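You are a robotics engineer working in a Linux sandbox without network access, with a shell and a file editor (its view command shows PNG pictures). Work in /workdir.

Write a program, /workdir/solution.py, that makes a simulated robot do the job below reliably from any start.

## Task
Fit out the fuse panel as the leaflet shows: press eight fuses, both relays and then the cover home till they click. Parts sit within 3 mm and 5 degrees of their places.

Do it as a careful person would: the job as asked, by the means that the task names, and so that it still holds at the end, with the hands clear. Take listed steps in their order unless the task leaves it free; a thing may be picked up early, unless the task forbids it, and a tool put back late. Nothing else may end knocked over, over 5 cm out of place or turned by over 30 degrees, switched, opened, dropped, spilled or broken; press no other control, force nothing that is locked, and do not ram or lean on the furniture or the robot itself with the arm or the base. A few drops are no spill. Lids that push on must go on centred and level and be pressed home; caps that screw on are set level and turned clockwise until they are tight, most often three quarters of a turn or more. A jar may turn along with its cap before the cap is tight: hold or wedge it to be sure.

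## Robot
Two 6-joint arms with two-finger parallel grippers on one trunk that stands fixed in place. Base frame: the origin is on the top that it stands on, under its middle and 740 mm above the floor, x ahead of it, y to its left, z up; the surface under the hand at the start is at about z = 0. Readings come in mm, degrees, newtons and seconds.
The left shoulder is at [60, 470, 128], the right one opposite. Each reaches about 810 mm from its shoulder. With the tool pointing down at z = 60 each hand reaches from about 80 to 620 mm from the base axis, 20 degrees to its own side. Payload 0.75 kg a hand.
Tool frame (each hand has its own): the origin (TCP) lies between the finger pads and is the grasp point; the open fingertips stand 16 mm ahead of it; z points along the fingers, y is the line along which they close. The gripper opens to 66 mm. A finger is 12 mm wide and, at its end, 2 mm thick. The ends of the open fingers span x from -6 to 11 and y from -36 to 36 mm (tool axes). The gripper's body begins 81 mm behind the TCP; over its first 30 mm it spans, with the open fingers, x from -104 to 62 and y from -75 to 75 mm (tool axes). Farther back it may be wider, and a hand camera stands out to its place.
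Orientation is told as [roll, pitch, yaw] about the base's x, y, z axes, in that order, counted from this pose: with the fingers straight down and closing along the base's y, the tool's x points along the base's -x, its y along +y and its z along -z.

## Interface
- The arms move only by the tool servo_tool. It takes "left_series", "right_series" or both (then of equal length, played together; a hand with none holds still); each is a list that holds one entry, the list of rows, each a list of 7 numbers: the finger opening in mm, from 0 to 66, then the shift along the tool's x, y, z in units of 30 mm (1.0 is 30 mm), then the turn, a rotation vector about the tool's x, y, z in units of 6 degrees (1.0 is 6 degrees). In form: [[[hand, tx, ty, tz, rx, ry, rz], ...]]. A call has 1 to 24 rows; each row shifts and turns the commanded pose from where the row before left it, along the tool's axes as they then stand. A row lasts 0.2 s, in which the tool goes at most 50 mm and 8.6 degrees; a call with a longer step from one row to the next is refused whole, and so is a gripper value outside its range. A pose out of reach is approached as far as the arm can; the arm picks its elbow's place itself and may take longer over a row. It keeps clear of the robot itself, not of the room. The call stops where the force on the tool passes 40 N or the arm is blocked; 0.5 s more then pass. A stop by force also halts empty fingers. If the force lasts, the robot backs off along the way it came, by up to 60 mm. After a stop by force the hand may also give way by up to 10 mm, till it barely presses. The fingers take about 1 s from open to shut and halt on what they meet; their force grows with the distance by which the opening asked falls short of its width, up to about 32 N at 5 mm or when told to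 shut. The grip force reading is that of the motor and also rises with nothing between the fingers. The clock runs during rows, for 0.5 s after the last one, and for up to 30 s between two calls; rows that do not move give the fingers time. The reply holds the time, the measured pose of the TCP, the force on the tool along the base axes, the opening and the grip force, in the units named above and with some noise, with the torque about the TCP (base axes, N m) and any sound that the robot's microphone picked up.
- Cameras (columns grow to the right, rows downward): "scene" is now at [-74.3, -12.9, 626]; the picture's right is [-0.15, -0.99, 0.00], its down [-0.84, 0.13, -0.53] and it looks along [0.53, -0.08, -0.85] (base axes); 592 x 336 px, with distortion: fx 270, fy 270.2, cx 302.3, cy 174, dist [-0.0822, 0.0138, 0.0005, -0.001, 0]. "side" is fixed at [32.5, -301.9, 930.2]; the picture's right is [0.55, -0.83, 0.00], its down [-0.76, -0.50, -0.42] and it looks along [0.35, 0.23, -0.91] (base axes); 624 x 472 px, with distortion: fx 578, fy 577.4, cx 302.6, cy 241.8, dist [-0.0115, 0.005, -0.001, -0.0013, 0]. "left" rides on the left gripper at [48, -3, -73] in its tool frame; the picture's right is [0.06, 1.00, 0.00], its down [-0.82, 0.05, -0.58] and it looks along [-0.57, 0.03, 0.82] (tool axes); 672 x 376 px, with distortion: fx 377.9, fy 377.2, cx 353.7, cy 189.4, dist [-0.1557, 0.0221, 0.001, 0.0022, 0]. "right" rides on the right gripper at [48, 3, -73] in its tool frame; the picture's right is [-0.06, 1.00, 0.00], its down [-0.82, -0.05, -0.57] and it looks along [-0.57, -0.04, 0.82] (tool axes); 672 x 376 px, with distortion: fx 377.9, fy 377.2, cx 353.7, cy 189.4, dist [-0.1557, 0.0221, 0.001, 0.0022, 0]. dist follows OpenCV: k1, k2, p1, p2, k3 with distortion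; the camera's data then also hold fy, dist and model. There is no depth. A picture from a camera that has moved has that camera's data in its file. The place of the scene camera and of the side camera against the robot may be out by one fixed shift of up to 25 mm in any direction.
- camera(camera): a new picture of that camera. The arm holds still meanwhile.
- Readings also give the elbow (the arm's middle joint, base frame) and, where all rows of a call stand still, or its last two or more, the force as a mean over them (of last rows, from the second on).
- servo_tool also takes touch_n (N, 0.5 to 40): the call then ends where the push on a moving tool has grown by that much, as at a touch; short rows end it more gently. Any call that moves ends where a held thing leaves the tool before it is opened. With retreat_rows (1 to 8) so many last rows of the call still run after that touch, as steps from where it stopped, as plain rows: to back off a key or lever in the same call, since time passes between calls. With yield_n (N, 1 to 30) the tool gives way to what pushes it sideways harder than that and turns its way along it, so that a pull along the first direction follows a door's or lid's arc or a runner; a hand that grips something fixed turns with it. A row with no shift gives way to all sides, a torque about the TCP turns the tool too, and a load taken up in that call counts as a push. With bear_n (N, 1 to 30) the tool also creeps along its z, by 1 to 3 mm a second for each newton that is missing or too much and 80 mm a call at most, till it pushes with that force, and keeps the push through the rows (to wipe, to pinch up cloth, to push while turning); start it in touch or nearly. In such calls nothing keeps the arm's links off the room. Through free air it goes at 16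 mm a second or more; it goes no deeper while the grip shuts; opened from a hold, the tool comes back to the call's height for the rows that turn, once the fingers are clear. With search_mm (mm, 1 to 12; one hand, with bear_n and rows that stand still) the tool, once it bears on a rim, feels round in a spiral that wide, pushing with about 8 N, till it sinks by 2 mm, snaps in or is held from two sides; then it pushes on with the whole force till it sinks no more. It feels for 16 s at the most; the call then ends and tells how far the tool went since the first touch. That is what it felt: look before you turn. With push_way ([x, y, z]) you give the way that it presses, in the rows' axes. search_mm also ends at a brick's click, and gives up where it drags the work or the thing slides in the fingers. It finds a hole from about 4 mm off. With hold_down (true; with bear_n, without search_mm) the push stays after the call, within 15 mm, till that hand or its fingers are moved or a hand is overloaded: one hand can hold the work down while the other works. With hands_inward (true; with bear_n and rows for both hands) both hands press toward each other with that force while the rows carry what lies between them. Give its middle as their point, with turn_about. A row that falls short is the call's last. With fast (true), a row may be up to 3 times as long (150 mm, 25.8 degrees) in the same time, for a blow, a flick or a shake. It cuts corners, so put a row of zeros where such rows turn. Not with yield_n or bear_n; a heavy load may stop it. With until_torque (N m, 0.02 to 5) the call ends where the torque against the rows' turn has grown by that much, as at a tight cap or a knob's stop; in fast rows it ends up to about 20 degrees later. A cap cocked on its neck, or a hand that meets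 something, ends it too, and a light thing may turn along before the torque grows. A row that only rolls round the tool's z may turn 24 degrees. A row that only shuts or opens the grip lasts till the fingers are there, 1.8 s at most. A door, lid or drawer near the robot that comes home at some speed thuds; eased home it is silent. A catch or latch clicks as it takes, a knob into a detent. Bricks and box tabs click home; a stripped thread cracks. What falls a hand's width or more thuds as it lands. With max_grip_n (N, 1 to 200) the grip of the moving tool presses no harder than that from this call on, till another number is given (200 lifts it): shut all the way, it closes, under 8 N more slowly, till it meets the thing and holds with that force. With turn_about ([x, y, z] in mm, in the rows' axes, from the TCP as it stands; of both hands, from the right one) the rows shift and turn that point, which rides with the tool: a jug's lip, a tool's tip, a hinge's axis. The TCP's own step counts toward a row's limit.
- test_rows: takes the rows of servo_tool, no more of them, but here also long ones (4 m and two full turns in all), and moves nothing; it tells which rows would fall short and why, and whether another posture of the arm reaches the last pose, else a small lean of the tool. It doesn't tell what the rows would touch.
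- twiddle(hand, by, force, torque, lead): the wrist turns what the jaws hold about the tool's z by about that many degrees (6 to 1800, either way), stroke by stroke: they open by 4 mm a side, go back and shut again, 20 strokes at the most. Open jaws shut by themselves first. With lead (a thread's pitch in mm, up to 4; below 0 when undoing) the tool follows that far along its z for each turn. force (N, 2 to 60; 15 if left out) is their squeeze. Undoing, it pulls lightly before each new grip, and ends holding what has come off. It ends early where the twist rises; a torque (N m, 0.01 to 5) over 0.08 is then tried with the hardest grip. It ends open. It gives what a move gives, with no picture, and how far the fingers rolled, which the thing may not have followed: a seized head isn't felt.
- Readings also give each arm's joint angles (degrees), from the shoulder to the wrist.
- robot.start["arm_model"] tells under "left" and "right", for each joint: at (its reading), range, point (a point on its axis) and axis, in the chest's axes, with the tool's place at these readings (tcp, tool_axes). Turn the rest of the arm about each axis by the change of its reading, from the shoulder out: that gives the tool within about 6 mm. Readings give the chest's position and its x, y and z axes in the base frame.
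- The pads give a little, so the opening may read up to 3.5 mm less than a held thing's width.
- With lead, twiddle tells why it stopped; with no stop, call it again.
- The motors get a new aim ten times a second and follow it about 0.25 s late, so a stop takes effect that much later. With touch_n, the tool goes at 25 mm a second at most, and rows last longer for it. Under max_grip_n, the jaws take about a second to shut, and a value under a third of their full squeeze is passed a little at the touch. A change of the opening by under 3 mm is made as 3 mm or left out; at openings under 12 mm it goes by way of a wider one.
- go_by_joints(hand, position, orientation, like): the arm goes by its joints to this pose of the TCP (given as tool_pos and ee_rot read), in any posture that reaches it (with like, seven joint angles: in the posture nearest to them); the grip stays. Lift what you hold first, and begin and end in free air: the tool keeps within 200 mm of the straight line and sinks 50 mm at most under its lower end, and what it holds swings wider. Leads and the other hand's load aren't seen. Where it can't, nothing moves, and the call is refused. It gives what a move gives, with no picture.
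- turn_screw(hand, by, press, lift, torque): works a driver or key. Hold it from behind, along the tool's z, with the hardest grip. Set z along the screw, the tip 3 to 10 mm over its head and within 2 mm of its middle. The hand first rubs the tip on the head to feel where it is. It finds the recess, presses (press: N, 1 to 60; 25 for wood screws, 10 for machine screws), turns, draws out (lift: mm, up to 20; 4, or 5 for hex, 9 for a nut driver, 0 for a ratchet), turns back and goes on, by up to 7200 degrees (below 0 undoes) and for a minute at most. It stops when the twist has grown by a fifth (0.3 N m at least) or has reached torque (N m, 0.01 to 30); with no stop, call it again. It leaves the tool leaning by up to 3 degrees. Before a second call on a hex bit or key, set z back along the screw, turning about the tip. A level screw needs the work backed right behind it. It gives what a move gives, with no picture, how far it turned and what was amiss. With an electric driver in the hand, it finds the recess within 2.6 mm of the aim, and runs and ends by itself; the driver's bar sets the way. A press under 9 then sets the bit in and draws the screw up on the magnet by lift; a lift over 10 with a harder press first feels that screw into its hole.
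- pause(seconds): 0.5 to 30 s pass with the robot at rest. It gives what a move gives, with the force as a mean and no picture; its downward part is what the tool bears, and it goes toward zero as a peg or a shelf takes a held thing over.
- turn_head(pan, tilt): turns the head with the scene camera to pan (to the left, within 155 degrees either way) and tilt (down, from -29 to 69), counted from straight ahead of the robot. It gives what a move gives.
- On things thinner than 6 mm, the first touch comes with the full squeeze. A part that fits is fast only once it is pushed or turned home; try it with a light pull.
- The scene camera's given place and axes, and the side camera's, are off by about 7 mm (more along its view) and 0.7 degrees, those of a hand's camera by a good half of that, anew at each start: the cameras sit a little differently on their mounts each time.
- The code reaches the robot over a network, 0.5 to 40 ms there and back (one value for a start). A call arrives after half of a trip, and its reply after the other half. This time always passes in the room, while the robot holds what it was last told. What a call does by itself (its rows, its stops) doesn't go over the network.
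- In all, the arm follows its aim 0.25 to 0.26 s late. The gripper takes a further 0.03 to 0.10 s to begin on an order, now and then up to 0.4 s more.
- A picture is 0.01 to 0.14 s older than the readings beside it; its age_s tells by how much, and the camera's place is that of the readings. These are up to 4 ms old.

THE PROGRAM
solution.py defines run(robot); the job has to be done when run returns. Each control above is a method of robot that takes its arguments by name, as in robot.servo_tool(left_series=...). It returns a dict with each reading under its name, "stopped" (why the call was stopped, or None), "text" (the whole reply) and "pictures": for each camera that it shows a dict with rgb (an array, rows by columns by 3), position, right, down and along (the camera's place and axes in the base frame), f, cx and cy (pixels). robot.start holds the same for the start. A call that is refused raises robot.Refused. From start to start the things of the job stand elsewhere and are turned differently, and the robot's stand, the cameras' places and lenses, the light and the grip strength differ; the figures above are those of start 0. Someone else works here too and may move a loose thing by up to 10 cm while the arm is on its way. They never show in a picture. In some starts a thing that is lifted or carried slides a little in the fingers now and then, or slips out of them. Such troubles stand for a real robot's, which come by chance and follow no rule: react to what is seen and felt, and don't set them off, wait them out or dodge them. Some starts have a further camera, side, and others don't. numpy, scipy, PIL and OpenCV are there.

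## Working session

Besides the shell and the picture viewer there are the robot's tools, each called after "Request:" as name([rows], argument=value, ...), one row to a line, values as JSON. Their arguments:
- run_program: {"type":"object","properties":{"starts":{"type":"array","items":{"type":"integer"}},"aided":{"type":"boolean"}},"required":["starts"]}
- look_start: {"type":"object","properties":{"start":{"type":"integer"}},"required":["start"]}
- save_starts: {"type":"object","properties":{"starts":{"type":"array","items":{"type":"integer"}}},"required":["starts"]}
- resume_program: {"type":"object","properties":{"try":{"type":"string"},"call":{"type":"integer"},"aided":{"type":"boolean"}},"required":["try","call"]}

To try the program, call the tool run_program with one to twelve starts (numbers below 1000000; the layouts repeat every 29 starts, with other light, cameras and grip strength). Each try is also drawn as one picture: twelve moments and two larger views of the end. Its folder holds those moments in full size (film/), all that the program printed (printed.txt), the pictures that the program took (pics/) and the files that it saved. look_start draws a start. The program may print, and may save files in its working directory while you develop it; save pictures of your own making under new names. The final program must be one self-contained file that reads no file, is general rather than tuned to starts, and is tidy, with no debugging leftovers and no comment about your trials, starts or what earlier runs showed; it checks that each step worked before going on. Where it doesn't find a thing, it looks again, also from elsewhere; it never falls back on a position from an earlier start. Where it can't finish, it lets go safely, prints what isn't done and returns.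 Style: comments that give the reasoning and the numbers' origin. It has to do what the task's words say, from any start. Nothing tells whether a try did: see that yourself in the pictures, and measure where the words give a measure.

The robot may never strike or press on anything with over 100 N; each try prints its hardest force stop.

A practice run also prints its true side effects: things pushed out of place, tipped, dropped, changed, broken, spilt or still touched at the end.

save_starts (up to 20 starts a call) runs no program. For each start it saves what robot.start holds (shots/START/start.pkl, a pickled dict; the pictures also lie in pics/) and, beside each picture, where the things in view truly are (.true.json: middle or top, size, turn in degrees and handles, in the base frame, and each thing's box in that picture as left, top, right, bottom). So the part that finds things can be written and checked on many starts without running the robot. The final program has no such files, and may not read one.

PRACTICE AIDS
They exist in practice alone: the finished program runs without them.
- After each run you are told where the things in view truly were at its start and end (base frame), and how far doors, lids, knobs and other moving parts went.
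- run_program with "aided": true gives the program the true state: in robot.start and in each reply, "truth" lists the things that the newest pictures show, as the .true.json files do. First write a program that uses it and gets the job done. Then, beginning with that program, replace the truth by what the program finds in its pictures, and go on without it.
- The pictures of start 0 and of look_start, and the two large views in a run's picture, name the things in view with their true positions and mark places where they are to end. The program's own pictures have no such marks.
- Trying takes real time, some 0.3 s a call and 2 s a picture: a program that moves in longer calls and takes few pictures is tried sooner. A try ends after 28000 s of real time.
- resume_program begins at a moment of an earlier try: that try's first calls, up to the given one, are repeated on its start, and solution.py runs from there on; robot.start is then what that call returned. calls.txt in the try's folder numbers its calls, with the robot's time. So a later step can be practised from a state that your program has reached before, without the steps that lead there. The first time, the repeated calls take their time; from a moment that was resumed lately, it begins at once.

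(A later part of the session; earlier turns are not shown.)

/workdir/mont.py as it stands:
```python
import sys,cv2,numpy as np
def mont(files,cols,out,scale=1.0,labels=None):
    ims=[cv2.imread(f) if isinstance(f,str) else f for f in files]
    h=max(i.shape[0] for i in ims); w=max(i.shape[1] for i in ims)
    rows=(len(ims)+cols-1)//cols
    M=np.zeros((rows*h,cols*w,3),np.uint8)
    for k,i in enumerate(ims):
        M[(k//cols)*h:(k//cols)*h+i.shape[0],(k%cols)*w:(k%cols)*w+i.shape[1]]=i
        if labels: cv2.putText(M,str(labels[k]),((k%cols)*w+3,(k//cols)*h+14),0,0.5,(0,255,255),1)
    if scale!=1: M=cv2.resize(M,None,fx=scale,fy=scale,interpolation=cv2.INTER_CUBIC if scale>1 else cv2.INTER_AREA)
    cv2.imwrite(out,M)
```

```bash
cd /workdir && cat src/g_room.py src/h_plan.py src/i_ready.py
```

```text
# ---------------------------------------------------------------- the things, and room for the hand

def skin(box, spacing):
    """Points on the faces of a box."""
    axes = [np.linspace(low, high, 2 + int((high - low) / spacing)) for low, high in box]
    points = np.array(np.meshgrid(*axes)).reshape(3, -1).T
    return points[(points[..., None] == np.array(box)).any((1, 2))]


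class Shape:
    """A part's own frame starts in the middle of its head: x runs to the pins, y along its width."""

    def __init__(self, boxes, length, pins, seated):
        self.pins = pins  # y of a pin's middle, half its width, and z of its outer face
        self.solids, self.seated = [corners_of(box) for box in boxes], seated  # seated: the head's height at home
        self.body = np.c_[np.min(boxes, axis=(0, 2)), np.max(boxes, axis=(0, 2))]
        self.whole = np.array([(0, length), *self.body[1:]])
        self.middle, self.half = self.body.mean(1), np.ptp(self.body, axis=1) / 2
        reach = pins[0] + pins[1]
        self.points = np.vstack([skin(self.body, 5), skin(((self.body[0, 1], length), (-reach, reach), (-pins[2], pins[2])), 4)])


# Sizes from outlines in close pictures; the fuse is the standard blade type, with a rim on its head.
FUSE = Shape([((0, 2.2), (-9.55, 9.55), (-2.46, 2.46)), ((2.2, 12.1), (-9.27, 9.27), (-2.42, 2.42))], 18.8, (4.6, 2.6, 0.3), 49.4)
RELAY = Shape([((0, 22), (-11, 11), (-7.12, 7.12)), ((22, 24.2), (-10.97, 10.97), (-7.5, 7.5))], 31.0, (3.95, 1.55, 4.0), 61.3)
RELAY_LABEL = [corners_of(((0, 0), (-8.07, 8.07), (-4.63, 4.63)))]

LEVELS = 0, 10, 18, 28, 40  # the table, the board, the holder, the panel's tier and its plate
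HOLDER = ((-115, 115), (-45, 45), (0, 18))
COVER = ((-98, 98), (-55, 55), (0, 45))
COVER_HANDLE = ((-25, 25), (-5, 5), (45, 56))
HANDLE_TOP = COVER_HANDLE[2][1]
LEAFLET_FACE = pose(rot(Y * 28 * DEG))
LEAFLET = ((0, 170), (-210, 210), (0, 301))  # its face, and all that lies behind it


def shape_of(name):
    return RELAY if name == "relay" else FUSE


class Part:
    def __init__(self, name, p):
        self.name, self.pose = name, p
        self.shape = shape_of(name)
        self.home = False

    @property
    def middle(self):
        return apply(self.pose, self.shape.middle)


# The rest of the hand, measured like FINGER: rails, camera, the motor that stands out behind, and the wrist.
HAND_BODY = np.vstack([skin(box, 19) for box in (
    ((-26, 26), (-76, 76), (-118, -86)), ((40, 70), (-18, 18), (-115, -86)), ((-140, -80), (-27, 27), (-168, -112)),
    ((-108, 58), (-30, 30), (-130, -97)), ((-50, 35), (-36, 36), (-250, -130)))])


def hand_skin(gap):
    """Points on the hand, and the room that each needs: the farther from the tips, the less sure it is."""
    depths = vec(0, 2, 4, 7, 10, 14, 18, 23, 29, 36, 44, 53, 63, 74, 85)
    x0, x1, inner, outer = (np.interp(depths, FINGER[:, 0], column) for column in FINGER.T[1:])
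    fingers = [np.c_[x0 + share * (x1 - x0), way * (gap / 2 + y), -depths]
               for share in (0, 0.33, 0.67, 1) for y in (inner, outer) for way in (-1, 1)]
    points = np.vstack(fingers + [HAND_BODY])
    return points, 0.7 - 0.045 * points[:, 2]


def distances(points, blocks):
    """From each point to the nearest of some (pose, box) blocks; below 0 inside one."""
    frames = np.array([p for p, _ in blocks], np.float32)
    boxes = np.array([box for _, box in blocks], np.float32)
    local = (np.float32(points) - frames[:, None, :3, 3]) @ frames[:, :3, :3]
    beyond = np.maximum(boxes[:, None, :, 0] - local, local - boxes[:, None, :, 1])
    return (norm(np.maximum(beyond, 0)) + np.minimum(beyond.max(-1), 0)).min(0)


def hidden(eye, points, blocks):
    """Whether one of the blocks stands between the eye and each point."""
    frames, boxes = np.array([p for p, _ in blocks]), np.array([box for _, box in blocks])
    start = (eye - frames[:, None, :3, 3]) @ frames[:, :3, :3]
    way = (points - eye) @ frames[:, :3, :3] + 1e-9
    a, b = (boxes[:, None, :, 0] - start) / way, (boxes[:, None, :, 1] - start) / way
    return (np.maximum(np.minimum(a, b).max(-1), 0) < np.minimum(np.maximum(a, b).min(-1), 1)).any(0)


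class Room:
    """What stands on the table, in the panel's frame."""

    def __init__(self, panel):
        self.robot_base = inv(panel)
        self.parts = []
        self.holder = self.cover = None
        self.leaflet = flat_pose(177, 0, 0)  # the middle of its foot; till it is measured, a guess

    def surroundings(self):
        """What stands round the work, as (pose, box) blocks."""
        here = np.eye(4)
        blocks = [(self.robot_base, ((-55, 55), (-55, 55), (0, 130))), (self.robot_base, ((-40, 40), (-40, 40), (0, 700)))]
        blocks += [(self.robot_base, ((-60, 165), (y - 110, y + 110), (0, 70))) for y in (-470, 470)]  # the arms' feet
        blocks += [(self.leaflet @ LEAFLET_FACE, LEAFLET), (here, ((372, 470), (-900, 900), (0, 900)))]  # and the wall
        blocks += [(here, ((57, 75), (y - 8, y + 8), (0, 28))) for y in (-30, 30)]  # the panel's two terminal posts
        # Other people's work stands on both sides: a food mill on the left, a cake on the right.
        return blocks + [(here, ((-170, 365), (320, 900), (0, 135))), (here, ((-260, 60), (-700, -390), (0, 72)))]

    def tops(self):
        """The panel's three steps and the holder: what a part may lie on."""
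        blocks = [(np.eye(4), ((-x, x), (-y, y), (0, z))) for (x, y), z in ((BOARD, 10), (TIER, 28), (PLATE, PLATE_TOP))]
        return blocks + [(self.holder, HOLDER)] * (self.holder is not None)

    def top_under(self, point):
        return max([0] + [box[2][1] for p, box in self.tops() if within(apply(inv(p), point), 0, (box[0][1], box[1][1]))])

    def fixtures(self):
        spares = self.holder, ((-105, 105), (-32, 32), (0, 29))  # spare fuses stand 10 mm out of its slots
        return self.surroundings() + self.tops() + [spares] * (self.holder is not None)

    def blocks(self, without=None):
        blocks = self.fixtures() + [(part.pose, part.shape.whole) for part in self.parts if part is not without]
        if self.cover is not None and without is not COVER:
            blocks += [(self.cover, COVER), (self.cover, COVER_HANDLE)]
        return blocks

    def clearance(self, arm, hand, gap, without=None, load=()):
        """Room to spare round the hand, the forearm and `load` (points in the hand's frame)."""
        points, needs = hand_skin(gap)
        wrist, elbow = apply(hand, (0, 0, -216)), apply(arm.base, arm.chain.elbow(arm.joints_for(hand)))
        body = apply(hand, points)
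        table = (body[:, 2] - needs)[points[:, 2] < -20].min()
        points = np.vstack([body, np.linspace(wrist, elbow, 9), apply(hand, np.reshape(load, (-1, 3)))])
        needs = np.r_[needs, np.full(9, 45), np.zeros(len(load))]
        return min(table + 3, (distances(points, self.blocks(without)) - needs).min())

    def allows(self, arm, hand, gap, without=None, margin=4 * DEG):
        """Whether the arm can come straight down onto this pose."""
        return (all(arm.chain.margin(arm.joints_for(shifted(hand, Z * up))) > margin for up in (0, 60))
                and all(self.clearance(arm, shifted(hand, Z * up), gap, without) > 0 for up in (0, 25, 60, 100)))

# ---------------------------------------------------------------- planning

HOVER = 1.2  # tips that rub on the table drag the hand aside when they shut
TRAVEL_HEIGHT = 115.0  # tips over the cover, the cake and the seated relays, with the arm's sag to spare


def raised(arm, hand, height):
    """Joint values up a vertical line to that height, as far as the arm can follow it."""
    path = [arm.joints_for(hand)]
    for up in np.arange(20, height - hand[2, 3] + 20, 20):
        q = arm.joints_for(shifted(hand, Z * up))
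        if arm.chain.margin(q) < DEG or np.abs(q - path[-1]).max() > 30 * DEG:
            break
        path.append(q)
    return path


def spaced(corners):
    """Joint values along straight ways between the corners, so close that no part of the arm jumps 40 mm."""
    levers = vec(650, 600, 450, 200, 230, 150)
    return np.vstack([np.linspace(a, b, 2 + int(norm((b - a) * levers) / 30))[1:] for a, b in zip(corners, corners[1:])])


def travel(arm, room, goal, gap=None, held=None, load=()):
    """Rise, swing across by the joints, and come down to `goal`."""
    height = TRAVEL_HEIGHT - min([0, *(np.reshape(load, (-1, 3)) @ goal[2, :3])])
    up, down = raised(arm, arm.hand_at(arm.aim), height), raised(arm, goal, height)[::-1]
    ends = np.array([up[-1], down[0]])
    for wanted in (22, 8):
        # Where the straight swing would graze something, the shoulder first lifts and the elbow draws in.
        for lift, tuck in ((0, 0), (7, 0), (14, 14), (15, 0), (25, 15), (35, 35), (25, -5), (48, 38)):
            vias = ends + vec(0, -lift, tuck, 0, 0, 0) * DEG
            if lift and min(map(arm.chain.margin, vias)) < DEG:
                continue
            path = spaced([ends[0], *vias, ends[1]])
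            # The ends may have to be near something; the room that is asked for grows with the way from them.
            from_end = 25 * np.minimum(np.arange(len(path)), np.arange(len(path))[::-1])
            if all(room.clearance(arm, arm.hand_at(q), OPEN, held, load) > min(wanted, 0.2 * way)
                   for q, way in zip(path, from_end) if way > 25):
                arm.play(up[1:])
                arm.play([ends[0], *(vias if lift else []), ends[1], *down], gap)
                return
    raise Setback("no free way for the arm")


def upright_grip(shape, tilt):
    """The hand in a lying part's frame, leaning back over its head by `tilt`, camera side down.

    Turned by a right angle, the part stands upright with the camera looking down on its head. The
    lower corner of the tips sits just over the table; the other one stays clear of the plate.
    """
    corner = vec(0.8 if shape is FUSE else 6.0, 0, max(HOVER - shape.half[2], -3.5))
    return pose(pointing_down(0, -tilt), corner + TIP_HALF * vec(np.cos(tilt), 0, np.sin(tilt)))


def seat_of(shape, x, y):
    """A part's pose in its socket, with the side that lay on top toward the robot."""
    return pose(np.column_stack([-Z, -Y, -X]), (x, y, shape.seated))


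def opening(width, slack):
    return min(width + 2 * slack, OPEN)


def free_spots(room, part):
    """Places with open table round them, the nearest to the panel first: the model is best there."""
    spots = grid((-250, 150), (-330, 250), 20, 8).reshape(-1, 3)
    spots = spots[distances(spots, room.blocks(part)) > 26]
    return spots[np.argsort(norm(spots))] * vec(1, 1, 0)


def takeable(arm, room, part, lying, grip, gap, margin):
    """Whether the hand fits there, with nothing between its low camera and the part's head."""
    if not room.allows(arm, lying @ grip, gap, part, margin):
        return False
    sight = np.linspace((lying @ grip @ inv(arm.tips))[:3, 3], lying[:3, 3], 15)
    return distances(sight, room.blocks(part)).min() > 13


def stagings(arm, room, part, tilt):
    """Yield poses, flat on the table, from which the arm can take the part with its upright grip."""
    grip, gap = upright_grip(part.shape, tilt), opening(2 * part.shape.half[1], 7)
    for margin in (14 * DEG, 7 * DEG):
        for spot in free_spots(room, part):
            for heading in np.arange(0, 360, 15) * DEG:
                lying = flat_pose(*spot[:2], heading, part.shape.half[2]) @ pose(place=-part.shape.middle)
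                # The part never lands exactly as planned, so the take must also work a little off.
                if takeable(arm, room, part, lying, grip, gap, margin) and all(room.allows(arm, nudged(lying, vec(way * 3, way * 3, 0, 0, 0, way * 4 * DEG)) @ grip, gap, part, margin)
                       for way in (-1, 1)):
                    yield lying
                    break


def fetch_grips(part):
    """Ways to pinch a part as it lies, the surest first: (hand, opening, the part once it is squeezed)."""
    shape, axes = part.shape, part.pose[:3, :3]
    corners = apply(part.pose, corners_of(shape.whole))
    flat = abs(axes[2, 2]) > 0.8
    options = []
    for axis, cost in ((1, 0), (0, 3), (2, 5)):  # across its width, end to end, across its thickness
        if abs(axes[2, axis]) > 0.72:
            continue
        square = np.arctan2(axes[1, axis], axes[0, axis])
        for skew in (0, 12, -12, 24, -24, 36, -36):
            across = rot(Z * (square + skew * DEG)) @ X
            extent = corners @ across
            centre = part.middle + across * ((extent.max() + extent.min()) / 2 - part.middle @ across)
            squeezed = pose(rot(Z * skew * DEG) @ axes, centre + rot(Z * skew * DEG) @ (part.pose[:3, 3] - centre))
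            lowest = max(corners[:, 2].min() + HOVER, centre[2] - 5)
            for side in (-90, 90):
                for lean in vec(0, 15, -15, 30, -30, 45, -45) * DEG:
                    turned = pointing_down(square + (skew + side) * DEG, lean)
                    for rise in np.arange(0, corners[:, 2].max() - lowest - 3.5, 4):
                        hand = pose(turned, (*centre[:2], lowest + rise + TIP_HALF * abs(np.sin(lean))))
                        for slack, tight in ((6, 0), (3.5, 2), (2, 4)):
                            options.append((cost + abs(skew) / 5 + abs(lean) * 3 * flat + rise / 3 + tight,
                                            hand, opening(np.ptp(extent), slack), squeezed))
    options.sort(key=lambda option: option[0])
    return [option[1:] for option in options]


def laid_down(shape, hand, held, lying):
    """The hand's pose that lays a held part as nearly as it can in the pose `lying`.

    The hand only swings about its closing line, by 60 degrees at most: a part topples the rest.
    """
    up = held[:3, 2] * np.sign(held[2, 2] + 1e-9)
    line = hand[:3, 1]
    swing = rot(line * np.clip(np.arctan2(np.cross(up, Z) @ line, up[2]), -60 * DEG, 60 * DEG))
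    tipped = swing @ held[:3, :3]
    turn = rot(Z * (yaw_of(lying) - yaw_of(tipped))) @ swing
    move = pose(turn, apply(lying, shape.middle) - turn @ apply(held, shape.middle))
    ends = np.vstack([apply(move @ held, corners_of(shape.whole)), apply(move @ hand, TIP_HALF * np.array([X, -X]))])
    return shifted(move @ hand, Z * (0.5 - ends[:, 2].min()))


def vantages(arm, room, target, distance, leans=(35, 22, 48, 8, -6), stride=15):
    """Hand poses in reach, well over the table, from which the camera looks straight at a point."""
    for lean in vec(*leans) * DEG:  # at 35 degrees the camera looks straight down
        for yaw in np.arange(0, 360, stride) * DEG:
            camera = pose(pointing_down(yaw, lean)) @ inv(arm.tips)
            hand = pose(pointing_down(yaw, lean), target - camera[:3, 2] * distance - camera[:3, 3])
            if arm.chain.margin(arm.joints_for(hand)) > 5 * DEG and room.clearance(arm, hand, OPEN) > 15:
                yield hand


def look_from(arm, room, hand):
    travel(arm, room, hand, OPEN)
    arm.rest()
    return arm.look()


def watch(arm, room, target, distance, unlike=()):
    """Take a picture of a point, as steeply as may be and 30 degrees from each of the views `unlike`."""
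    others = [(target - view.pose[:3, 3]) / norm(target - view.pose[:3, 3]) for view in unlike]
    options = []
    for reach in (distance, 1.4 * distance):
        for hand in vantages(arm, room, target, reach):
            camera = hand @ inv(arm.tips)
            apart = np.arccos(np.clip(max([0.87] + [camera[:3, 2] @ other for other in others]), -1, 1))
            ring = target + np.vstack([np.eye(3), -np.eye(3)[:2]]) * vec(10, 10, 3)
            options.append((4 * camera[2, 2] - 5 * apart + 0.3 * np.abs(arm.joints_for(hand) - arm.q).max() + 2 * reach / distance
                            + hidden(camera[:3, 3], ring, room.fixtures()).sum(), hand))
    return look_from(arm, room, min(options, key=lambda option: option[0])[1]) if options else None

# ---------------------------------------------------------------- getting an arm ready

def park(arm, room):
    """Take the hand up and out to its own side, ahead of its shoulder."""
    place = arm.chain.shoulder * vec(0, 1, 0) + vec(290, 0, 270)
    hand = arm.hand_at(arm.chain.joints(pose(pointing_down(), place)))
    if norm(hand[:3, 3] - arm.hand[:3, 3]) > 50:
        travel(arm, room, hand, OPEN)


def calibrate(arm, room):
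    """Fit the arm's model to views of the panel from postures as unlike as possible; measure the tips."""
    hands = [hand for distance in (220, 280) for hand in vantages(arm, room, Z * PLATE_TOP, distance)]
    blank = arm.framed(arm.robot.start["pictures"][arm.side], OPEN)
    words = np.c_[WORDS[:, :2], np.full(len(WORDS), PLATE_TOP)]
    # The first view is aimed with the roughest model, so it should show the labels with room round them.
    shown = np.array([[np.min([blank.shows(blank.project(words + off, hand @ inv(arm.tips)))
                               for off in reach * np.array([X, -X, Y, -Y])], axis=0).sum() for reach in (11, 25)]
                      for hand in hands])
    joints = np.array([arm.joints_for(hand) for hand in hands]) * vec(3, 3, 3, 1, 1, 0.5)
    novelty = np.full(len(hands), 9.0)
    for _ in range(14):
        if len(arm.sightings) >= 6:
            break
        merit = novelty * (shown[:, 0] >= min(10, shown[:, 0].max() - 2)) if arm.sightings else shown.sum(1) * np.minimum(novelty, 1)
        choice = merit.argmax()
        novelty = np.minimum(novelty, norm(joints - joints[choice]))
        view = look_from(arm, room, hands[choice])
        agree = fit_camera(view, (10, 3 * DEG), (True, True, False, False)) if arm.sightings else 0
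        if agree < 8:
            view.pose = arm.camera_at(arm.q)
            agree = lock_on(view) - 4
        if agree >= 8:
            arm.learn(view)
    if len(arm.sightings) < 4:
        raise Setback("the panel's labels were not seen clearly")
    # The tips show against bare table, which is all round the panel; a few views make sure of it.
    side = np.sign(arm.chain.shoulder[1])
    for count, (x, y) in enumerate([(-170, 120), (-190, 20), (-140, 210), (120, 160), (-170, -80), (120, 60)]):
        view = watch(arm, room, vec(x, side * y, 0), 260)
        if count >= 1 and view and arm.find_tips(view):
            arm.ready = True
            return
    raise Setback("the fingertips were not seen clearly")
```

```bash
cd /workdir && cat src/j_parts.py src/k_locate.py src/l_fixtures.py src/m_survey.py src/x_exp.py src/x_log.py
```

```text
# ---------------------------------------------------------------- telling the parts apart

# Against the table's grey: the span of hues in degrees, and the least chroma. Glare adds white,
# which leaves the hue as it is. Wood has the hue of orange, but under half its chroma.
COLOURS = {"red": (-15, 9, 0.25), "brown": (9, 25, 0.13), "orange": (25, 41, 0.44), "yellow": (41, 65, 0.3),
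           "green": (105, 165, 0.18), "blue": (-165, -118, 0.25)}

TABLE = grid((-290, 330), (-380, 290), 20, 0).reshape(-1, 3)  # where the job's things may lie


def tones(view, room):
    """The picture in units of the bare table's colour."""
    bare = TABLE[(distances(TABLE, room.blocks()) > 8) & ~hidden(view.pose[:3, 3], TABLE + Z, room.blocks())]
    pixels = view.project(bare)
    pixels = pixels[view.shows(pixels)]
    samples = read_at(view.rgb, pixels[None])[0] if len(pixels) > 8 else view.rgb[view.clear > 0]
    return view.rgb / np.float32(np.percentile(samples, 60 if len(pixels) > 8 else 85, axis=0) + 1)


def hue_and_chroma(tone):
    red, green, blue = np.moveaxis(tone, -1, 0)
    return np.arctan2(0.866 * (green - blue), red - (green + blue) / 2) / DEG, np.ptp(tone, axis=-1)


def layers_of(name, view, tone, label=False):
    """What fit_outline needs to find a part's edges: its own hue, or for a relay its darkness."""
    if name == "relay":
        grey = tone.mean(2)
        return [(view, 1.1 - grey, 0.05, RELAY.solids)] + [(view, grey, 0.05, RELAY_LABEL)] * label
    own = np.mean(COLOURS[name][:2]) * DEG
    return [(view, tone @ np.float32(np.cos(own - vec(0, 120, 240) * DEG)), 0.04, FUSE.solids)]


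def painted(view, blocks, grow):
    """A mask of the pixels that show some blocks, each made larger by `grow`."""
    mask = np.zeros(view.clear.shape, np.uint8)
    for p, box in blocks:
        points = apply(p, skin(np.array(box) + vec(-grow, grow), 25))
        local = apply(inv(view.pose), points)
        points = points[local[:, 2] > 0.45 * norm(local)]
        if len(points) > 2:
            cv2.fillConvexPoly(mask, cv2.convexHull(view.project(points).round().astype(np.int32)), 1)
    return mask > 0


class Blob:
    """A patch of a part's colour: where its line of sight comes to rest, and how large it is there."""

    def __init__(self, name, view, contour, room):
        self.name, self.view = name, view
        self.rays = view.rays(cv2.convexHull(contour)[:, 0])[:, :2].astype(np.float32)
        moments = cv2.moments(self.rays * 1000)
        self.ray = view.pose[:3, :3] @ vec(moments["m10"] / moments["m00"], moments["m01"] / moments["m00"], 1000) / 1000
        half = shape_of(name).half[2]
        # It lies on the highest top that is under its line of sight.
        self.level = max(level for level in LEVELS if level <= room.top_under(self.at(level + half)))
        self.point = self.at(self.level + half)

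    def at(self, height):
        eye = self.view.pose[:3, 3]
        return eye + self.ray * (height - eye[2]) / min(self.ray[2], -0.05)

    def sides(self, point):
        """Its least and greatest side in mm, if it were at that point."""
        return np.sort(cv2.minAreaRect(self.rays * 1000)[1]) / 1000 * apply(inv(self.view.pose), point)[2]


def blobs_in(view, tone, room):
    """All patches that may be a loose part, and the dark bars that may be the cover's handle."""
    scale = view.focal[0] / view.pose[2, 3]  # pixels to the mm
    hue, chroma = hue_and_chroma(cv2.GaussianBlur(tone, (0, 0), 0.7))
    masks = [(name, (hue > low) & (hue <= high) & (chroma > least), chroma + 0.05) for name, (low, high, least) in COLOURS.items()]
    grey = cv2.blur(tone.max(2), (2, 2))
    table = np.where(painted(view, room.tops(), 2.5) | (view.clear < 1), np.float32(1), grey)
    ground = np.minimum(cv2.morphologyEx(table, cv2.MORPH_CLOSE, np.ones((int(45 * scale),) * 2)), 1.1)  # wipes out a relay
    # A relay in the board's shadow only stands out at a darker level.
    masks += [("relay", (table < share * ground) & (chroma < 0.13), 1 / (grey + 0.02)) for share in 0.66 * 0.88 ** np.arange(9)]
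    inside = cv2.erode(view.clear, np.ones((5, 5)), borderValue=0)
    blobs = []
    for name, mask, strength in masks:
        size = int((3 if name == "relay" else 1.2) * scale + 2) | 1
        mask = cv2.morphologyEx(np.uint8(mask), cv2.MORPH_OPEN, np.ones((size, size)))
        for contour in cv2.findContours(mask, cv2.RETR_EXTERNAL, cv2.CHAIN_APPROX_NONE)[0]:
            rim = np.float32(contour[:, 0])
            if cv2.contourArea(contour) < 25 or read_at(inside, rim[None]).mean() < 0.85:
                continue
            outward = (rim - rim.mean(0)) / (norm(rim - rim.mean(0))[:, None] + 1e-6)
            inner, outer, beyond = (np.log(read_at(strength, (rim + way * outward)[None]) + 1e-3) for way in (-2, 2.5, 7))
            blob = Blob(name, view, contour, room)
            blob.sharp = np.median(inner - outer - np.clip(outer - beyond, 0, 0.15)) > 0.3  # unlike a shadow
            short, long = blob.sides(blob.point)
            if name == "relay" and blob.sharp and abs(blob.sides(blob.at(HANDLE_TOP))[1] - 52) < 9 and 7 < short < 30:
                blob.name, blob.point = "cover", blob.at(HANDLE_TOP - 3)
            elif not ((12 < short < 34 and 18 < long < 40) if name == "relay" else (blob.sharp and 2.5 < short < 20 and 11 < long < 26)):
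                continue
            if (within(blob.point, TABLE.mean(0)[:2], np.ptp(TABLE, axis=0)[:2] / 2 + 40)
                    and not hidden(view.pose[:3, 3], blob.point[None], room.surroundings())[0]
                    and all(other.name != blob.name or norm(other.point - blob.point) > 10 or blob.sharp > other.sharp for other in blobs)):
                blobs.append(blob)
    return blobs

# ---------------------------------------------------------------- how a part lies

# Heading, pitch and roll in degrees: a part rests on one of its faces, or leans about one of its edges.
RESTING = [(heading, *tip) for heading in range(0, 180, 3) for tip in ((0, 0), (90, 0), (0, 90))]
LEANING = [(heading, *tip) for heading in range(0, 180, 5) for angle in (-65, -52, -40, -28, -16, 16, 28, 40, 52, 65)
           for tip in ((angle, 0), (0, angle))]


def match_turns(name, view, tone, centre, axes):
    """Slide the outline of the part's body, turned in each of many ways, over the picture's edges.

    Returns for each turn how well it fits at best (0 to 1), and the pixel of its middle there.
    """
    half, reach = shape_of(name).half, 60 + int(20 * view.focal[0] / norm(centre - view.pose[:3, 3]))
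    middle = view.project(centre).round()
    window = middle + grid((-reach, reach), (-reach, reach), 1, 0)[..., :2]
    _, image, floor, _ = layers_of(name, view, tone)[0]
    patch = read_at(image, window)
    if name == "relay":  # in the shade its edges are faint, but as large a share of the light
        patch = -0.5 * np.log(np.maximum(1.1 - patch, 0.02))
    slope = -np.stack(np.gradient(cv2.GaussianBlur(patch, (0, 0), 0.9) - cv2.GaussianBlur(patch, (0, 0), 3)), -1)
    ways = np.arange(24) * 15 * DEG
    facing = np.maximum(slope @ np.array([np.cos(ways), np.sin(ways)]) / (norm(slope)[..., None] + 1e-9), 0) ** 6
    maps = np.moveaxis(facing, -1, 0) * norm(slope) / (norm(slope) + 0.15 * floor) * read_at(view.clear, window)
    either = maps + np.roll(maps, 12, axis=0)  # edges between faces, and a relay's against deep shade, go either way
    maps = np.float32([np.maximum(maps, either * (0.7 if name == "relay" else 0)), either]).ravel()

    # A box shows six edges between a face that is seen and one that is not, and three between seen faces.
    seen = np.sign((view.pose[:3, 3] - centre) @ axes + 1e-9) * half
    ends = np.array([[seen * np.roll((end, *sides), k) for end in (-1, 1)] for sides in ((1, -1), (-1, 1), (1, 1)) for k in range(3)])
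    ends = view.project(centre + np.einsum("nij,eknj->neki", axes, ends)) - middle
    along = ends[:, :, 1] - ends[:, :, 0]
    normal = along[..., ::-1] * vec(1, -1)
    normal *= np.sign((normal * ends.sum(2)).sum(-1))[..., None]
    which = np.round(np.arctan2(normal[..., 1], normal[..., 0]) / (15 * DEG)).astype(int) % 24 + np.repeat((0, 0, 24), 3)
    points = (ends[:, :, :1] + along[:, :, None] * np.linspace(0.1, 0.9, 6)[:, None]).round().astype(int) + reach
    size = 2 * reach + 1
    index = (which[..., None] * size + points[..., 0]) * size + points[..., 1]
    slides = grid((-15, 15), (-15, 15), 1, 0)[..., :2].reshape(-1, 2).astype(int)
    lengths = norm(along) * np.repeat((1, 1, 0.4), 3)
    weights = np.repeat(lengths / lengths.sum(1, keepdims=True) / 6, 6, axis=1)
    scores = np.array([weight @ maps[rows.reshape(-1, 1) + slides @ (size, 1)] for weight, rows in zip(weights, index)])
    return scores.max(1), view.project(centre) + slides[scores.argmax(1)]


def pin_contrast(shape, view, tone, p):
    """How clearly two bright or dark pins, with a gap between, stand out of the part's foot."""
    middle, half, height = shape.pins
    side = np.sign(apply(inv(p), view.pose[:3, 3])[2])
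    along = np.linspace(shape.body[0, 1] + 2, shape.whole[0, 1] - 1.2, 5)
    strips = apply(p, [[(x, y, side * height) for x in along] for y in (-middle - half - 1.6, -middle, 0, middle, middle + half + 1.6)])
    if not view.shows(view.project(strips.reshape(-1, 3))).all():
        return 0.0
    level = view.sample(tone, strips).mean(1)
    steps = level[[1, 1, 3, 3]] - level[[0, 2, 2, 4]]
    typical = steps.mean(0)
    return max(np.sort(steps @ typical)[:2].mean() / (norm(typical) * np.sqrt(3) + 1e-6), 0) / level.mean()


def turned_round(shape, p):
    """The same body with its head where its foot was."""
    return p @ pose(rot(Z * np.pi), 2 * shape.middle)


def locate(name, sights, level, props):
    """A part's pose from close sights (view, tone, rough middle), lying on that level among `props`.

    Returns the pose, how well its outline fits, and by how much the pins favour this way round.
    """
    shape, rough = shape_of(name), sights[0][2]
    turns = RESTING + LEANING * bool(distances(rough[None], props)[0] < shape.whole[0, 1] * 0.7 + 4)
    axes = Rotation.from_euler("ZYX", turns, degrees=True).as_matrix()
    matches = [match_turns(name, *sight, axes) for sight in sights]
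    fit = np.mean([scores for scores, _ in matches], axis=0)
    merit = fit + 0.04 * (axes[:, 2, 2] > 0.999)  # nearly all parts lie flat
    options = []
    for _ in range(10):
        k = merit.argmax()
        height = level + np.abs(axes[k, 2]) @ shape.half
        # The views disagree by a mm or two; the steeper ones depend less on the height.
        points = np.array([view.hit(pixels[k], height) for (view, _, _), (_, pixels) in zip(sights, matches)])
        middle = np.average(points, axis=0, weights=[view.pose[2, 2] ** 8 + 1e-9 for view, _, _ in sights])
        p = pose(axes[k], middle - axes[k] @ shape.middle)
        for way in (p, turned_round(shape, p)):
            pins = sum(pin_contrast(shape, view, tone, shifted(way, point - middle)) for (view, tone, _), point in zip(sights, points))
            # It can be neither inside the table or a prop, nor lean on thin air.
            body = apply(way, shape.points)
            apart = distances(body, props).min()
            odd = max(level - body[:, 2].min() - 1, -apart - 1.5, (apart - 2.5) * (k >= len(RESTING)), 0)
            options.append((merit[k] + 0.3 * min(pins, 0.35) - 0.06 * min(odd, 3), way, fit[k], pins))
        merit[np.abs((axes * axes[k]).sum(1)).min(1) > np.cos(14 * DEG)] = -1
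    _, best, quality, pins = max(options, key=lambda option: option[0])
    rival = max([0] + [other for _, p, fits, other in options if p[:3, 0] @ best[:3, 0] < 0.3 and fits > quality - 0.15])
    return best if best[2, 2] >= 0 else best @ pose(rot(X * np.pi)), quality, pins - rival

# ---------------------------------------------------------------- the holder and the leaflet

# The holder's two rows of slots, five for fuses and one for a relay: middles and half sizes.
SLOTS = [((x, y), (3, 10)) for x in (-92, -56, -20, 16, 52) for y in (-21, 21)] + [((94, y), (7, 9)) for y in (-21, 21)]

# The leaflet's drawing "from above" is a dark rectangle on the white card.
DRAWING = apply(LEAFLET_FACE, corners_of(((0, 0), (-197, -59.5), (26, 110.5))))


def find_holder(views, room):
    """Lay all pictures flat at the height of its top, and slide a drawing of its slots over them."""
    def best_fit(frame, spans, step, yaws):
        half = np.full(2, 120.0) if np.ptp(yaws) > 1 else vec(120, 50)
        area = apply(frame, grid(*(spans + np.c_[-half, half]), step, HOLDER[2][1]))
        ink, count = 0, 1e-3
        for view in views:
            light = view.sample(cv2.GaussianBlur(view.rgb.mean(2), (0, 0), 0.7), area) + 8
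            usable = view.sample(view.clear * ~painted(view, room.tops()[:3], 5), area) > 0.99
            light[~usable] = 8
            ground = cv2.morphologyEx(light, cv2.MORPH_CLOSE, np.ones((int(22 / step) | 1,) * 2))
            ink, count = ink + np.clip(np.log(ground / light), 0, 0.6) * usable, count + usable
        stencil, fits = grid(*np.c_[-half, half], step, 0), []
        for yaw in yaws:
            drawing = np.float32(np.any([within(stencil @ rot(Z * yaw), *slot) for slot in SLOTS], axis=0))
            scores = cv2.matchTemplate(np.float32(ink / count), cv2.GaussianBlur(drawing, (0, 0), 1.5 / step), cv2.TM_CCOEFF_NORMED)
            place = spans[:, 0] + step * np.array(np.unravel_index(scores.argmax(), scores.shape))
            fits.append((scores.max(), frame @ flat_pose(*place, yaw)))
        return max(fits, key=lambda fit: fit[0])

    score, rough = best_fit(np.eye(4), np.c_[TABLE.min(0), TABLE.max(0)][:2], 2.5, np.arange(-90, 90, 2.5) * DEG)
    fits = [best_fit(rough @ flat_pose(0, 0, turn), np.tile((-14, 14), (2, 1)), 0.7, np.arange(-3, 3.1, 0.4) * DEG)
            for turn in (0, np.pi)]
    score, found = max(fits, key=lambda fit: fit[0])
    return found if score > 0.4 else None


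def find_leaflet(views, guess):
    """The pose of the leaflet's foot, from its drawing; None if that is not seen near the guess."""
    layers = [(view, 1 - view.rgb[..., 2] / np.percentile(view.rgb[view.clear > 0][:, 2], 85), 0.1, [DRAWING]) for view in views]
    ring = np.array([DRAWING.mean(0) + share * (corner + way * (other - corner) - DRAWING.mean(0)) for share in (0.85, 1.15)
                     for corner, other in zip(DRAWING[[0, 1, 3, 2]], DRAWING[[1, 3, 2, 0]]) for way in np.arange(0, 1, 0.1)])
    shifts = grid((-80, 80), (-80, 80), 4, 0).reshape(-1, 1, 3)
    scores = sum((view.sample(dark * view.clear, apply(guess, ring + shifts))
                  - 0.35 * view.sample(view.clear, apply(guess, ring + shifts))) @ np.repeat((1, -1), 40) for view, dark, *_ in layers)
    start = nudged(guess, np.r_[shifts[scores.argmax(), 0], 0, 0, 0])
    found, shares = fit_outline(layers, start, vec(10, 10, 0.5, 0.2 * DEG, 0.2 * DEG, 8 * DEG), (14, 10, 6, 3))
    return flat_pose(*found[:2, 3], yaw_of(found)) if max(shares) > 0.3 else None

# ---------------------------------------------------------------- looking over the table

def sweep(arms, room, spots, distance):
    """Yield pictures, each of as many unseen spots as may be, till all in reach have been seen."""
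    unseen = np.ones(len(spots), bool)
    targets = np.unique((spots / 90).round() * 90, axis=0)
    for arm in arms:
        blank = arm.framed(arm.robot.start["pictures"][arm.side], OPEN)
        margin = int(2 * 14 * blank.focal[0] / distance)  # so that a part on the spot shows whole
        blank.clear = cv2.erode(blank.clear, np.ones((margin, margin)), borderValue=0)
        hands, shown = [], []
        for target in targets:
            for hand in vantages(arm, room, target, distance, (35, 15), 30):
                camera = hand @ inv(arm.tips)
                sight = spots - camera[:3, 3]
                seen = unseen & blank.shows(blank.project(spots, camera)) & (sight[:, 2] < -0.7 * norm(sight))
                seen[seen] = ~hidden(camera[:3, 3], spots[seen], room.fixtures())
                hands.append(hand)
                shown.append(seen)
        joints = np.array([arm.joints_for(hand) for hand in hands])
        while hands:
            gains = (np.array(shown) & unseen).sum(1)
            if gains.max() < 3:
                break
            if (gains.max() < 3 * unseen.sum() / 100):
                break
            park_others(arms, arm, room)
            choice = (gains / (2 + np.abs(joints - arm.q).max(1))).argmax()
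            unseen &= ~shown[choice]
            yield look_from(arm, room, hands[choice])


def park_others(arms, arm, room):
    for other in arms:
        if other is not arm:
            park(other, room)
def run_(robot):
    s,panel,_=match_panel(View(robot.start['pictures']['scene']),(150,550),(-350,350),np.arange(-30,31,3)*DEG)
    L,R=Arm(robot,'left',panel),Arm(robot,'right',panel); room=Room(panel); arms=[R,L]
    park(R,room); TAG[0]='cal'; calibrate(L,room); park(L,room); calibrate(R,room); TAG[0]='leaflet'
    c=apply(room.leaflet,(0,-130,63)); v=watch(R,room,c,300); v=watch(R,room,c,300,[v]); TAG[0]='survey'
    spots=grid((-280,320),(-380,280),20,4).reshape(-1,3); spots=spots[distances(spots,room.fixtures())>3]; t0=time.process_time()
    dbg('survey views',len(list(sweep(arms,room,spots,300))),time.process_time()-t0)
    truth={}
    for t in robot.start['truth']+[t for x in TR for t in x]: truth[t['name'],round(t['centre'][0]/6),round(t['centre'][1]/6)]=t
    py=min((-10,-60,-110,-160),key=lambda c:abs(c-inv(R.base)[1,3]-3)); toW=inv(flat_pose(355,py-3.3,0)); dbg('panel',inv(R.base)[:3,3],py)
    LOG.append(dict(kind='truth',things=list(truth.values()),py=py))
    parts=[(t,apply(toW,t['centre'])) for t in truth.values() if t['name'].split()[0] in('green','orange','blue','red','yellow','brown','relay')]
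    for t in truth.values():
        if t['name']=='fuse holder': room.holder=toW@flat_pose(*t['centre'][:2],(t['yaw']+90)*DEG)
        if 'cover' in t['name']: room.cover=toW@flat_pose(*t['centre'][:2],t['yaw']*DEG)
        if t['name']=='leaflet' and abs(t['centre'][1]-py)<200: room.leaflet=toW@flat_pose(*t['centre'][:2],(t['yaw']+90)*DEG)@pose(rot(Y*LEAFLET_LEAN),(-96.5,0,0))
    TAG[0]='cover'; views=[]
    for d in (280,200): views.append(watch(L,room,apply(room.cover,(0,0,50)),d,[v for v in views if v]))
    parts.sort(key=lambda p:-p[1][1])
    for k,(t,c) in enumerate(parts):
        TAG[0]='close%d'%k; views=[]; LOG.append(dict(kind='target',tag=TAG[0],thing=t,c=c))
        A=L if c[1]+py>60 else R; park_others(arms,A,room)
        for j in range(3 if t['tilt']!=90 else 2):
            v=watch(A,room,c,175,views)
            if v: views.append(v)
        dbg(t['name'],c,[v.pose[:3,2] for v in views])
TR=[]
def lk2(R):
    cam=R.robot.camera
    class P:
        start=R.robot.start
        def camera(s,**k): r=cam(**k); TR.append(r.get('truth',[])); return r
    rb=R.robot; R.robot=P()
    try: return lk(R)
    finally: R.robot=rb
Arm.look=lk2

import pickle,time,builtins
LOG=[]; TAG=['']; OUT=open('out.txt','w',buffering=1); NOW=[0]
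np.set_printoptions(precision=2,suppress=True,linewidth=200)
def dbg(*a): builtins.print('%.0f'%NOW[0],*a,file=OUT)
_read,_look,_learn,_tips=Arm.read,Arm.look,Arm.learn,Arm.find_tips
def rd(R,r):
    _read(R,r); NOW[0]=r['time_s']
    if r.get('heard'): dbg('heard',r['heard'])
    if r.get('stopped'): dbg('STOPPED',r['stopped'][:80])
    if hasattr(R,'trim'): LOG.append(dict(kind='mv',side=R.side,tag=TAG[0],q=R.q,aim=R.aim,hand=R.hand,aimed=R.hand_at(R.aim),F=R.force,gap=R.gap,t=r['time_s']))
def lk(R):
    v=_look(R); d={k:x for k,x in v.__dict__.items() if k in('focal','middle','dist','given','pose')}
    d['rgb']=cv2.imencode('.png',v.rgb.astype(np.uint8))[1]; d['clear']=cv2.imencode('.png',v.clear.astype(np.uint8))[1]
    LOG.append(dict(kind='pic',side=R.side,tag=TAG[0],view=d,q=R.q,hand=R.hand,tips=R.tips,gap=R.gap,t=NOW[0])); return v
def ln(R,v):
    d=difference(R.hand,v.pose@R.tips); _learn(R,v); dbg('learn',R.side,R.q/DEG,d[:3],d[3:]/DEG)
    [l for l in LOG if l['kind']=='pic'][-1]['fitted']=v.pose
def tp(R,v):
    ok=_tips(R,v); dbg('tips',ok,(R.mount@R.tips)[:3,3],'res',np.abs([difference(R.hand_at(q),s)/np.repeat((1,DEG),3) for q,s in R.sightings]).max(0),R.model[6:12]/DEG); return ok
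Arm.read,Arm.look,Arm.learn,Arm.find_tips=rd,lk,ln,tp
def run(robot):
    try: run_(robot)
    finally: pickle.dump(LOG,open('log.pkl','wb'))
```

```bash
cd /workdir && cat bak/src_011/x_exp.py; cat dev.py; ls runs | tail -30
```

```text
import pickle,itertools,time
LOG=[]; TAG=['']
import builtins; OUT=open('out.txt','w',buffering=1)
def print(*a): builtins.print(*a,file=OUT)
PY={0: -10, 1: -60, 2: -60, 3: -10}
def run(robot):
    try: run_(robot)
    finally: pickle.dump(LOG,open('log.pkl','wb'))
def run_(robot):
    np.set_printoptions(precision=2,suppress=True,linewidth=200)
    s,panel,_=match_panel(View(robot.start['pictures']['scene']),(150,550),(-350,350),np.arange(-30,31,3)*DEG)
    L,R=Arm(robot,'left',panel),Arm(robot,'right',panel); room=Room(panel)
    truth=robot.start['truth']; H=[t for t in truth if t['name']=='fuse holder'][0]; toW=inv(flat_pose(355,H['centre'][1]+196.7,0))
    room.holder=toW@flat_pose(*H['centre'][:2],0)
    for t in truth:
        n=t['name'].split()[0]
        if n in('green','orange','blue','red','yellow','brown','relay'):
            p=Part(n,None); p.pose=toW@flat_pose(*t['centre'][:2],(t['yaw']+90)*DEG,p.shape.half[2])@pose(place=(-p.shape.whole[0,1]/2,0,0)); room.parts.append(p)
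        if n=='clear': room.cover=toW@flat_pose(*t['centre'][:2],t['yaw']*DEG)
    print([p.name for p in room.parts])
    _read=R.read
    def rd(r):
        _read(r); ex=[l for l in r['text'].split('\n') if not l.startswith(('time_s','left','right','chest','head'))]
        if ex: print('TEXT',ex,[k for k in r if not k.startswith(('time_s','left','right','chest','head'))])
        LOG.append(dict(kind='mv',tag=TAG[0],q=R.q,aim=R.aim,hand=R.hand,aimed=R.hand_at(R.aim),F=R.force,gap=R.gap,t=r['time_s'],grip=r['right_grip_force']))
    R.read=rd
    def pic(tag,**kw):
        v=R.look(); d=dict(v.__dict__); d['rgb']=v.rgb.astype(np.uint8); d['clear']=v.clear.astype(np.uint8)
        LOG.append(dict(kind='pic',tag=tag,view=d,q=R.q,hand=R.hand,tips=R.tips,gap=R.gap,**kw)); return v
    L.play([L.chain.joints(pose(pointing_down(),(330,400,260)))])
    def watch0(arm,target,yaw,lean,dist):
        h=pose(pointing_down(yaw,lean)); c=h@inv(arm.tips); ray=c[:3,2]
        return pose(h[:3,:3],target-ray*dist-c[:3,3])
    for k,(yaw,lean,dist,tg) in enumerate([(90,15,270,(0,-10)),(45,10,220,(0,0)),(0,10,230,(0,0)),(130,35,210,(0,0)),(180,40,220,(0,0)),(90,-15,300,(0,0))]):
        q=R.joints_for(watch0(R,vec(*tg,40),yaw*DEG,lean*DEG,dist))
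        if R.chain.margin(q)<2*DEG: print(k,'unreachable',q/DEG); continue
        R.play([q,q]); v=pic('cal'); p0=v.pose
        n=lock_on(v) if len(R.sightings)<3 else fit_camera(v,(10,3*DEG),(True,True,False,False))
        d=difference(p0@R.tips,v.pose@R.tips); print(k,n,d[:3],d[3:]/DEG)
        LOG[-1]['n']=n; LOG[-1]['view']['pose']=v.pose
        if n>=8: R.learn(v)
    for y in (-100,-200,-300):
        q=R.joints_for(pose(pointing_down(60*DEG),(-170,y+60,120))); R.play([q,q]); v=pic('table')
    W=np.percentile(v.rgb[v.clear>0.5],60,axis=0)
    t0=R.tips; print('tips',R.find_tips(v),difference(t0,R.tips),W)
    HUE=dict(red=(1,-.5,-.5),green=(-.5,1,-.5),blue=(-.8,-.2,1),orange=(1,0,-1),brown=(1,0,-1),yellow=(.5,.5,-1))
    def like(v,p,tag):
        c=(v.rgb/W).astype(np.float32)
        if p.name!='relay': return [(v,c@np.float32(HUE[p.name]),0.04,FUSE.boxes)]
        return [(v,1.1-c.mean(2),0.05,RELAY.boxes)]+[(v,c.mean(2),0.05,RELAY_LABEL)]*(tag not in('over','put'))
    def refine(p,tag):
        v=pic(tag,name=p.name); q,s=fit_outline(like(v,p,tag),p.pose,np.r_[4,4,1.5,vec(.5,.5,5)*DEG],(16,12,6,3,2)); s=max(s)
        d=difference(p.pose,q); print(tag,p.name,round(s,2),d[:3],d[3:]/DEG); LOG[-1]['part']=q
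        if s>0.5: p.pose=q
        if tag in('over','put','t22'): p.pose=flat_pose(*apply(p.pose,(0,0,0))[:2],yaw_of(p.pose),p.shape.half[2])
    def sink(g,w=0.6):
        n=len(LOG); ok=R.sink(g,w); print('  sink',ok,len(LOG)-n,R.hand[:3,3]-g[:3,3],R.force)
    _look=R.look
    def lk():
        R.look=_look; v=pic('survey'); R.look=lk; return v
    R.look=lk
    for x,y in [(-170,-290),(-20,-290),(120,-290),(250,-290),(120,-110),(-20,-110),(-170,-110),(-170,70),(-20,70),(120,70),(100,230),(-80,230)]:
        v=watch(R,room,vec(x,y,0),300); print('survey',x,y,None if v is None else (v.pose[:3,3].round(),v.pose[:3,2]))
    R.look=_look
    for name,x,y in [SOCKETS[0],SOCKETS[8],SOCKETS[5]]:
        tilt=45*DEG; t0=time.time(); plan=None
        for part in sorted([p for p in room.parts if p.name==name and not p.home],key=lambda p:p.middle[0]):
            spots=list(itertools.islice(stagings(R,room,part,tilt),10))
            for hand,gap,held in fetch_grips(part)[:400]:
                if room.allows(R,hand,gap,part):
                    for lying in spots:
                        put=laid_down(part.shape,hand,held,lying)
                        if room.allows(R,put,gap,part): plan=hand,gap,held,lying,put; break
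                if plan: break
            if plan: break
        print('=====',name,part.middle,'plan',plan is not None,time.time()-t0)
        if not plan: continue
        print('stage',lying[:3,3],yaw_of(lying)/DEG,gap)
        G=inv(part.pose)@hand; TAG[0]='pick'
        travel(R,room,shifted(hand,Z*45),gap); refine(part,'over'); sink(part.pose@G)
        R.rest(1,0); print('gap',R.gap); TAG[0]='put'
        travel(R,room,shifted(put,Z*12),None,part); sink(put,1.5); R.rest(1,gap); part.pose=lying
        R.shift(Z*55); refine(part,'put')
        G=upright_grip(part.shape,tilt); TAG[0]='take'
        travel(R,room,shifted(part.pose@G,Z*22),opening(2*part.shape.half[1],7)); refine(part,'t22'); sink(part.pose@G); refine(part,'t0')
        inhand=inv(R.hand)@part.pose; R.rest(1,0); print('gap',R.gap); inhand=pose(inhand[:3,:3],inhand[:3,3]*vec(1,0,1))
        R.shift(Z*60); part.pose=R.hand@inhand; refine(part,'tlift'); G=inv(part.pose)@R.hand; print('G',G[:3,3])
        seat=seat_of(part.shape,x,y); g=seat@G; TAG[0]='ins'
        h0=PLATE_TOP+part.shape.whole[0,1]-part.shape.seated
        travel(R,room,shifted(g,Z*(h0+12)),None,part)
        for h in (h0+7,h0+2):
            sink(shifted(g,Z*h)); v=pic('h%d'%(h-h0),name=name,part=R.hand@inv(G)); p0=v.pose; n=fit_camera(v,(1.5,0.4*DEG),(False,False)); R.trim=v.pose@inv(p0)@R.trim
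            d=difference(p0@R.tips,v.pose@R.tips); print('fix',n,d[:3],d[3:]/DEG)
        for h in np.arange(h0,-1,-2):
            R.steer(shifted(g,Z*h)); P=R.hand@inv(G); print(round(h,1),P[:3,3]-(x,y,0),rotvec(P[:3,:3]@seat[:3,:3].T)/DEG,R.force,R.clicks)
            if P[2,3]-part.shape.seated-h>2.5: break
        pic('in',name=name,part=R.hand@inv(G))
        TAG[0]='press'; q0=R.aim; dq=R.yielding(-Z,seat[:3,3]); c0=R.clicks
        for f in (3,6,9,12,15,18,21):
            R.play([q0+dq*f]); P=R.hand@inv(G); print('f',f,P[:3,3]-(x,y,0),R.force,R.gap,R.clicks)
            if R.clicks>c0: print([l for l in R.reply['text'].split('\n') if 'click' in l]); break
            if norm(R.force)>33: break
        pic('pressed',name=name,part=R.hand@inv(G)); R.play([q0]); R.rest(1,opening(2*part.shape.half[1],3)); R.shift(Z*45); part.pose=seat; part.home=True
        refine(part,'up'); part.pose=seat; TAG[0]='poke'
        g=pose(g[:3,:3],vec(x,y,part.shape.seated)+g[:3,0]*TIP_HALF); R.rest(1,0); print('gap',R.gap); sink(shifted(g,Z*4)); R.steer(shifted(g,Z*1.5))
        q0=R.aim; dq=R.yielding(-Z,seat[:3,3]); c0=R.clicks
        for f in (3,6,9,12,15,18,21,24):
            R.play([q0+dq*f]); print('poke',f,R.hand[:3,3]-g[:3,3],R.force,R.clicks)
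            if R.clicks>c0 or norm(R.force)>33: break
        R.play([q0]); R.shift(Z*45); R.rest(1,40); refine(part,'up'); part.pose=seat; R.trim=np.eye(4)
    R.shift(Z*70,gap=66); pic('end')
import glob,pickle,time,json,sys
for _f in sorted(glob.glob('/workdir/src/[a-v]_*.py')): exec(compile(open(_f).read(),_f,'exec'))
from mont import mont
np.set_printoptions(precision=2,suppress=True,linewidth=200)
def start(i): return pickle.load(open(f'/workdir/shots/{i}/start.pkl','rb'))
def bgr(v,g=1.0): return (255*(np.clip(v.rgb[...,::-1],0,255)/255)**g).astype(np.uint8).copy()
def load(run):
    log=pickle.load(open(glob.glob(f'/workdir/runs/{run}*/log.pkl')[0],'rb'))
    for l in log:
        if 'view' in l:
            v=View.__new__(View); v.__dict__.update(l['view']); v.rgb,v.clear=[(cv2.imdecode(a,-1) if a.ndim==1 or a.shape[1]==1 else a).astype(np.float32) for a in (v.rgb,v.clear)]; l['v']=v
    return log
def crop(v,x,y,w,h,s,g=0.7):
    return cv2.resize(bgr(v,g)[y:y+h,x:x+w],None,fx=s,fy=s,interpolation=cv2.INTER_CUBIC)
import itertools
def draw_box(im,v,P,lo,hi,col,x,y,s,cam=None):
    C=np.array(list(itertools.product(*zip(lo,hi))),float)
    for a,b in itertools.combinations(range(8),2):
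        if bin(a^b).count('1')==1:
            uv=(v.project(apply(P,np.linspace(C[a],C[b],8)),cam)-(x,y)+0.5)*s-0.5
            cv2.polylines(im,[(uv*16).astype(np.int32)],False,col,1,cv2.LINE_AA,4)
def draw_pts(im,uv,col,x,y,s,r=2):
    for p in np.reshape(uv,(-1,2)): cv2.circle(im,tuple((((p-(x,y)+0.5)*s-0.5)*16).astype(int).tolist()),int(r*16),col,-1,cv2.LINE_AA,4)
def draw_mask(im,v,x,y,s):
    for c in cv2.findContours((v.clear<0.5).astype(np.uint8),cv2.RETR_LIST,cv2.CHAIN_APPROX_NONE)[0]:
        cv2.polylines(im,[((c[:,0]-(x,y)+0.5)*s).astype(np.int32)],True,(255,0,255),1)
RUNS=[r.split('/')[-1] for r in sorted(glob.glob('/workdir/runs/01[45]_*'))]
KINDS=('green','orange','blue','red','yellow','brown','relay')
def truth_of(log):
    T=[l for l in log if l['kind']=='truth'][0]; toW=inv(flat_pose(355,T['py'],0)); room=Room(inv(toW)); parts=[]; found={}
    for t in T['things']:
        c=apply(toW,t['centre']); n=t['name'].split()[0]
        if n in KINDS: parts.append((n,c,t))
        if t['name']=='fuse holder': room.holder=flat_pose(*c[:2],(t['yaw']+90)*DEG)
        if n=='clear': room.cover=flat_pose(*c[:2],t['yaw']*DEG)
        if n=='leaflet' and abs(c[1])<200: room.leaflet=flat_pose(*c[:2],(t['yaw']+90)*DEG)@pose(place=(-96.5,0,0))
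    return room,parts
dbg=lambda *a:print('   ',*a)
003_start0
004_start1
004_start2
004_start4
005_start2
005_start4
006_start2
007_start2
008_start2
009_start2
010_start2
011_start2
012_start0
012_start12
014_start12
014_start13
014_start27
014_start7
015_start35
015_start39
015_start43
015_start47
015_start48
015_start50
015_start51
015_start57
```

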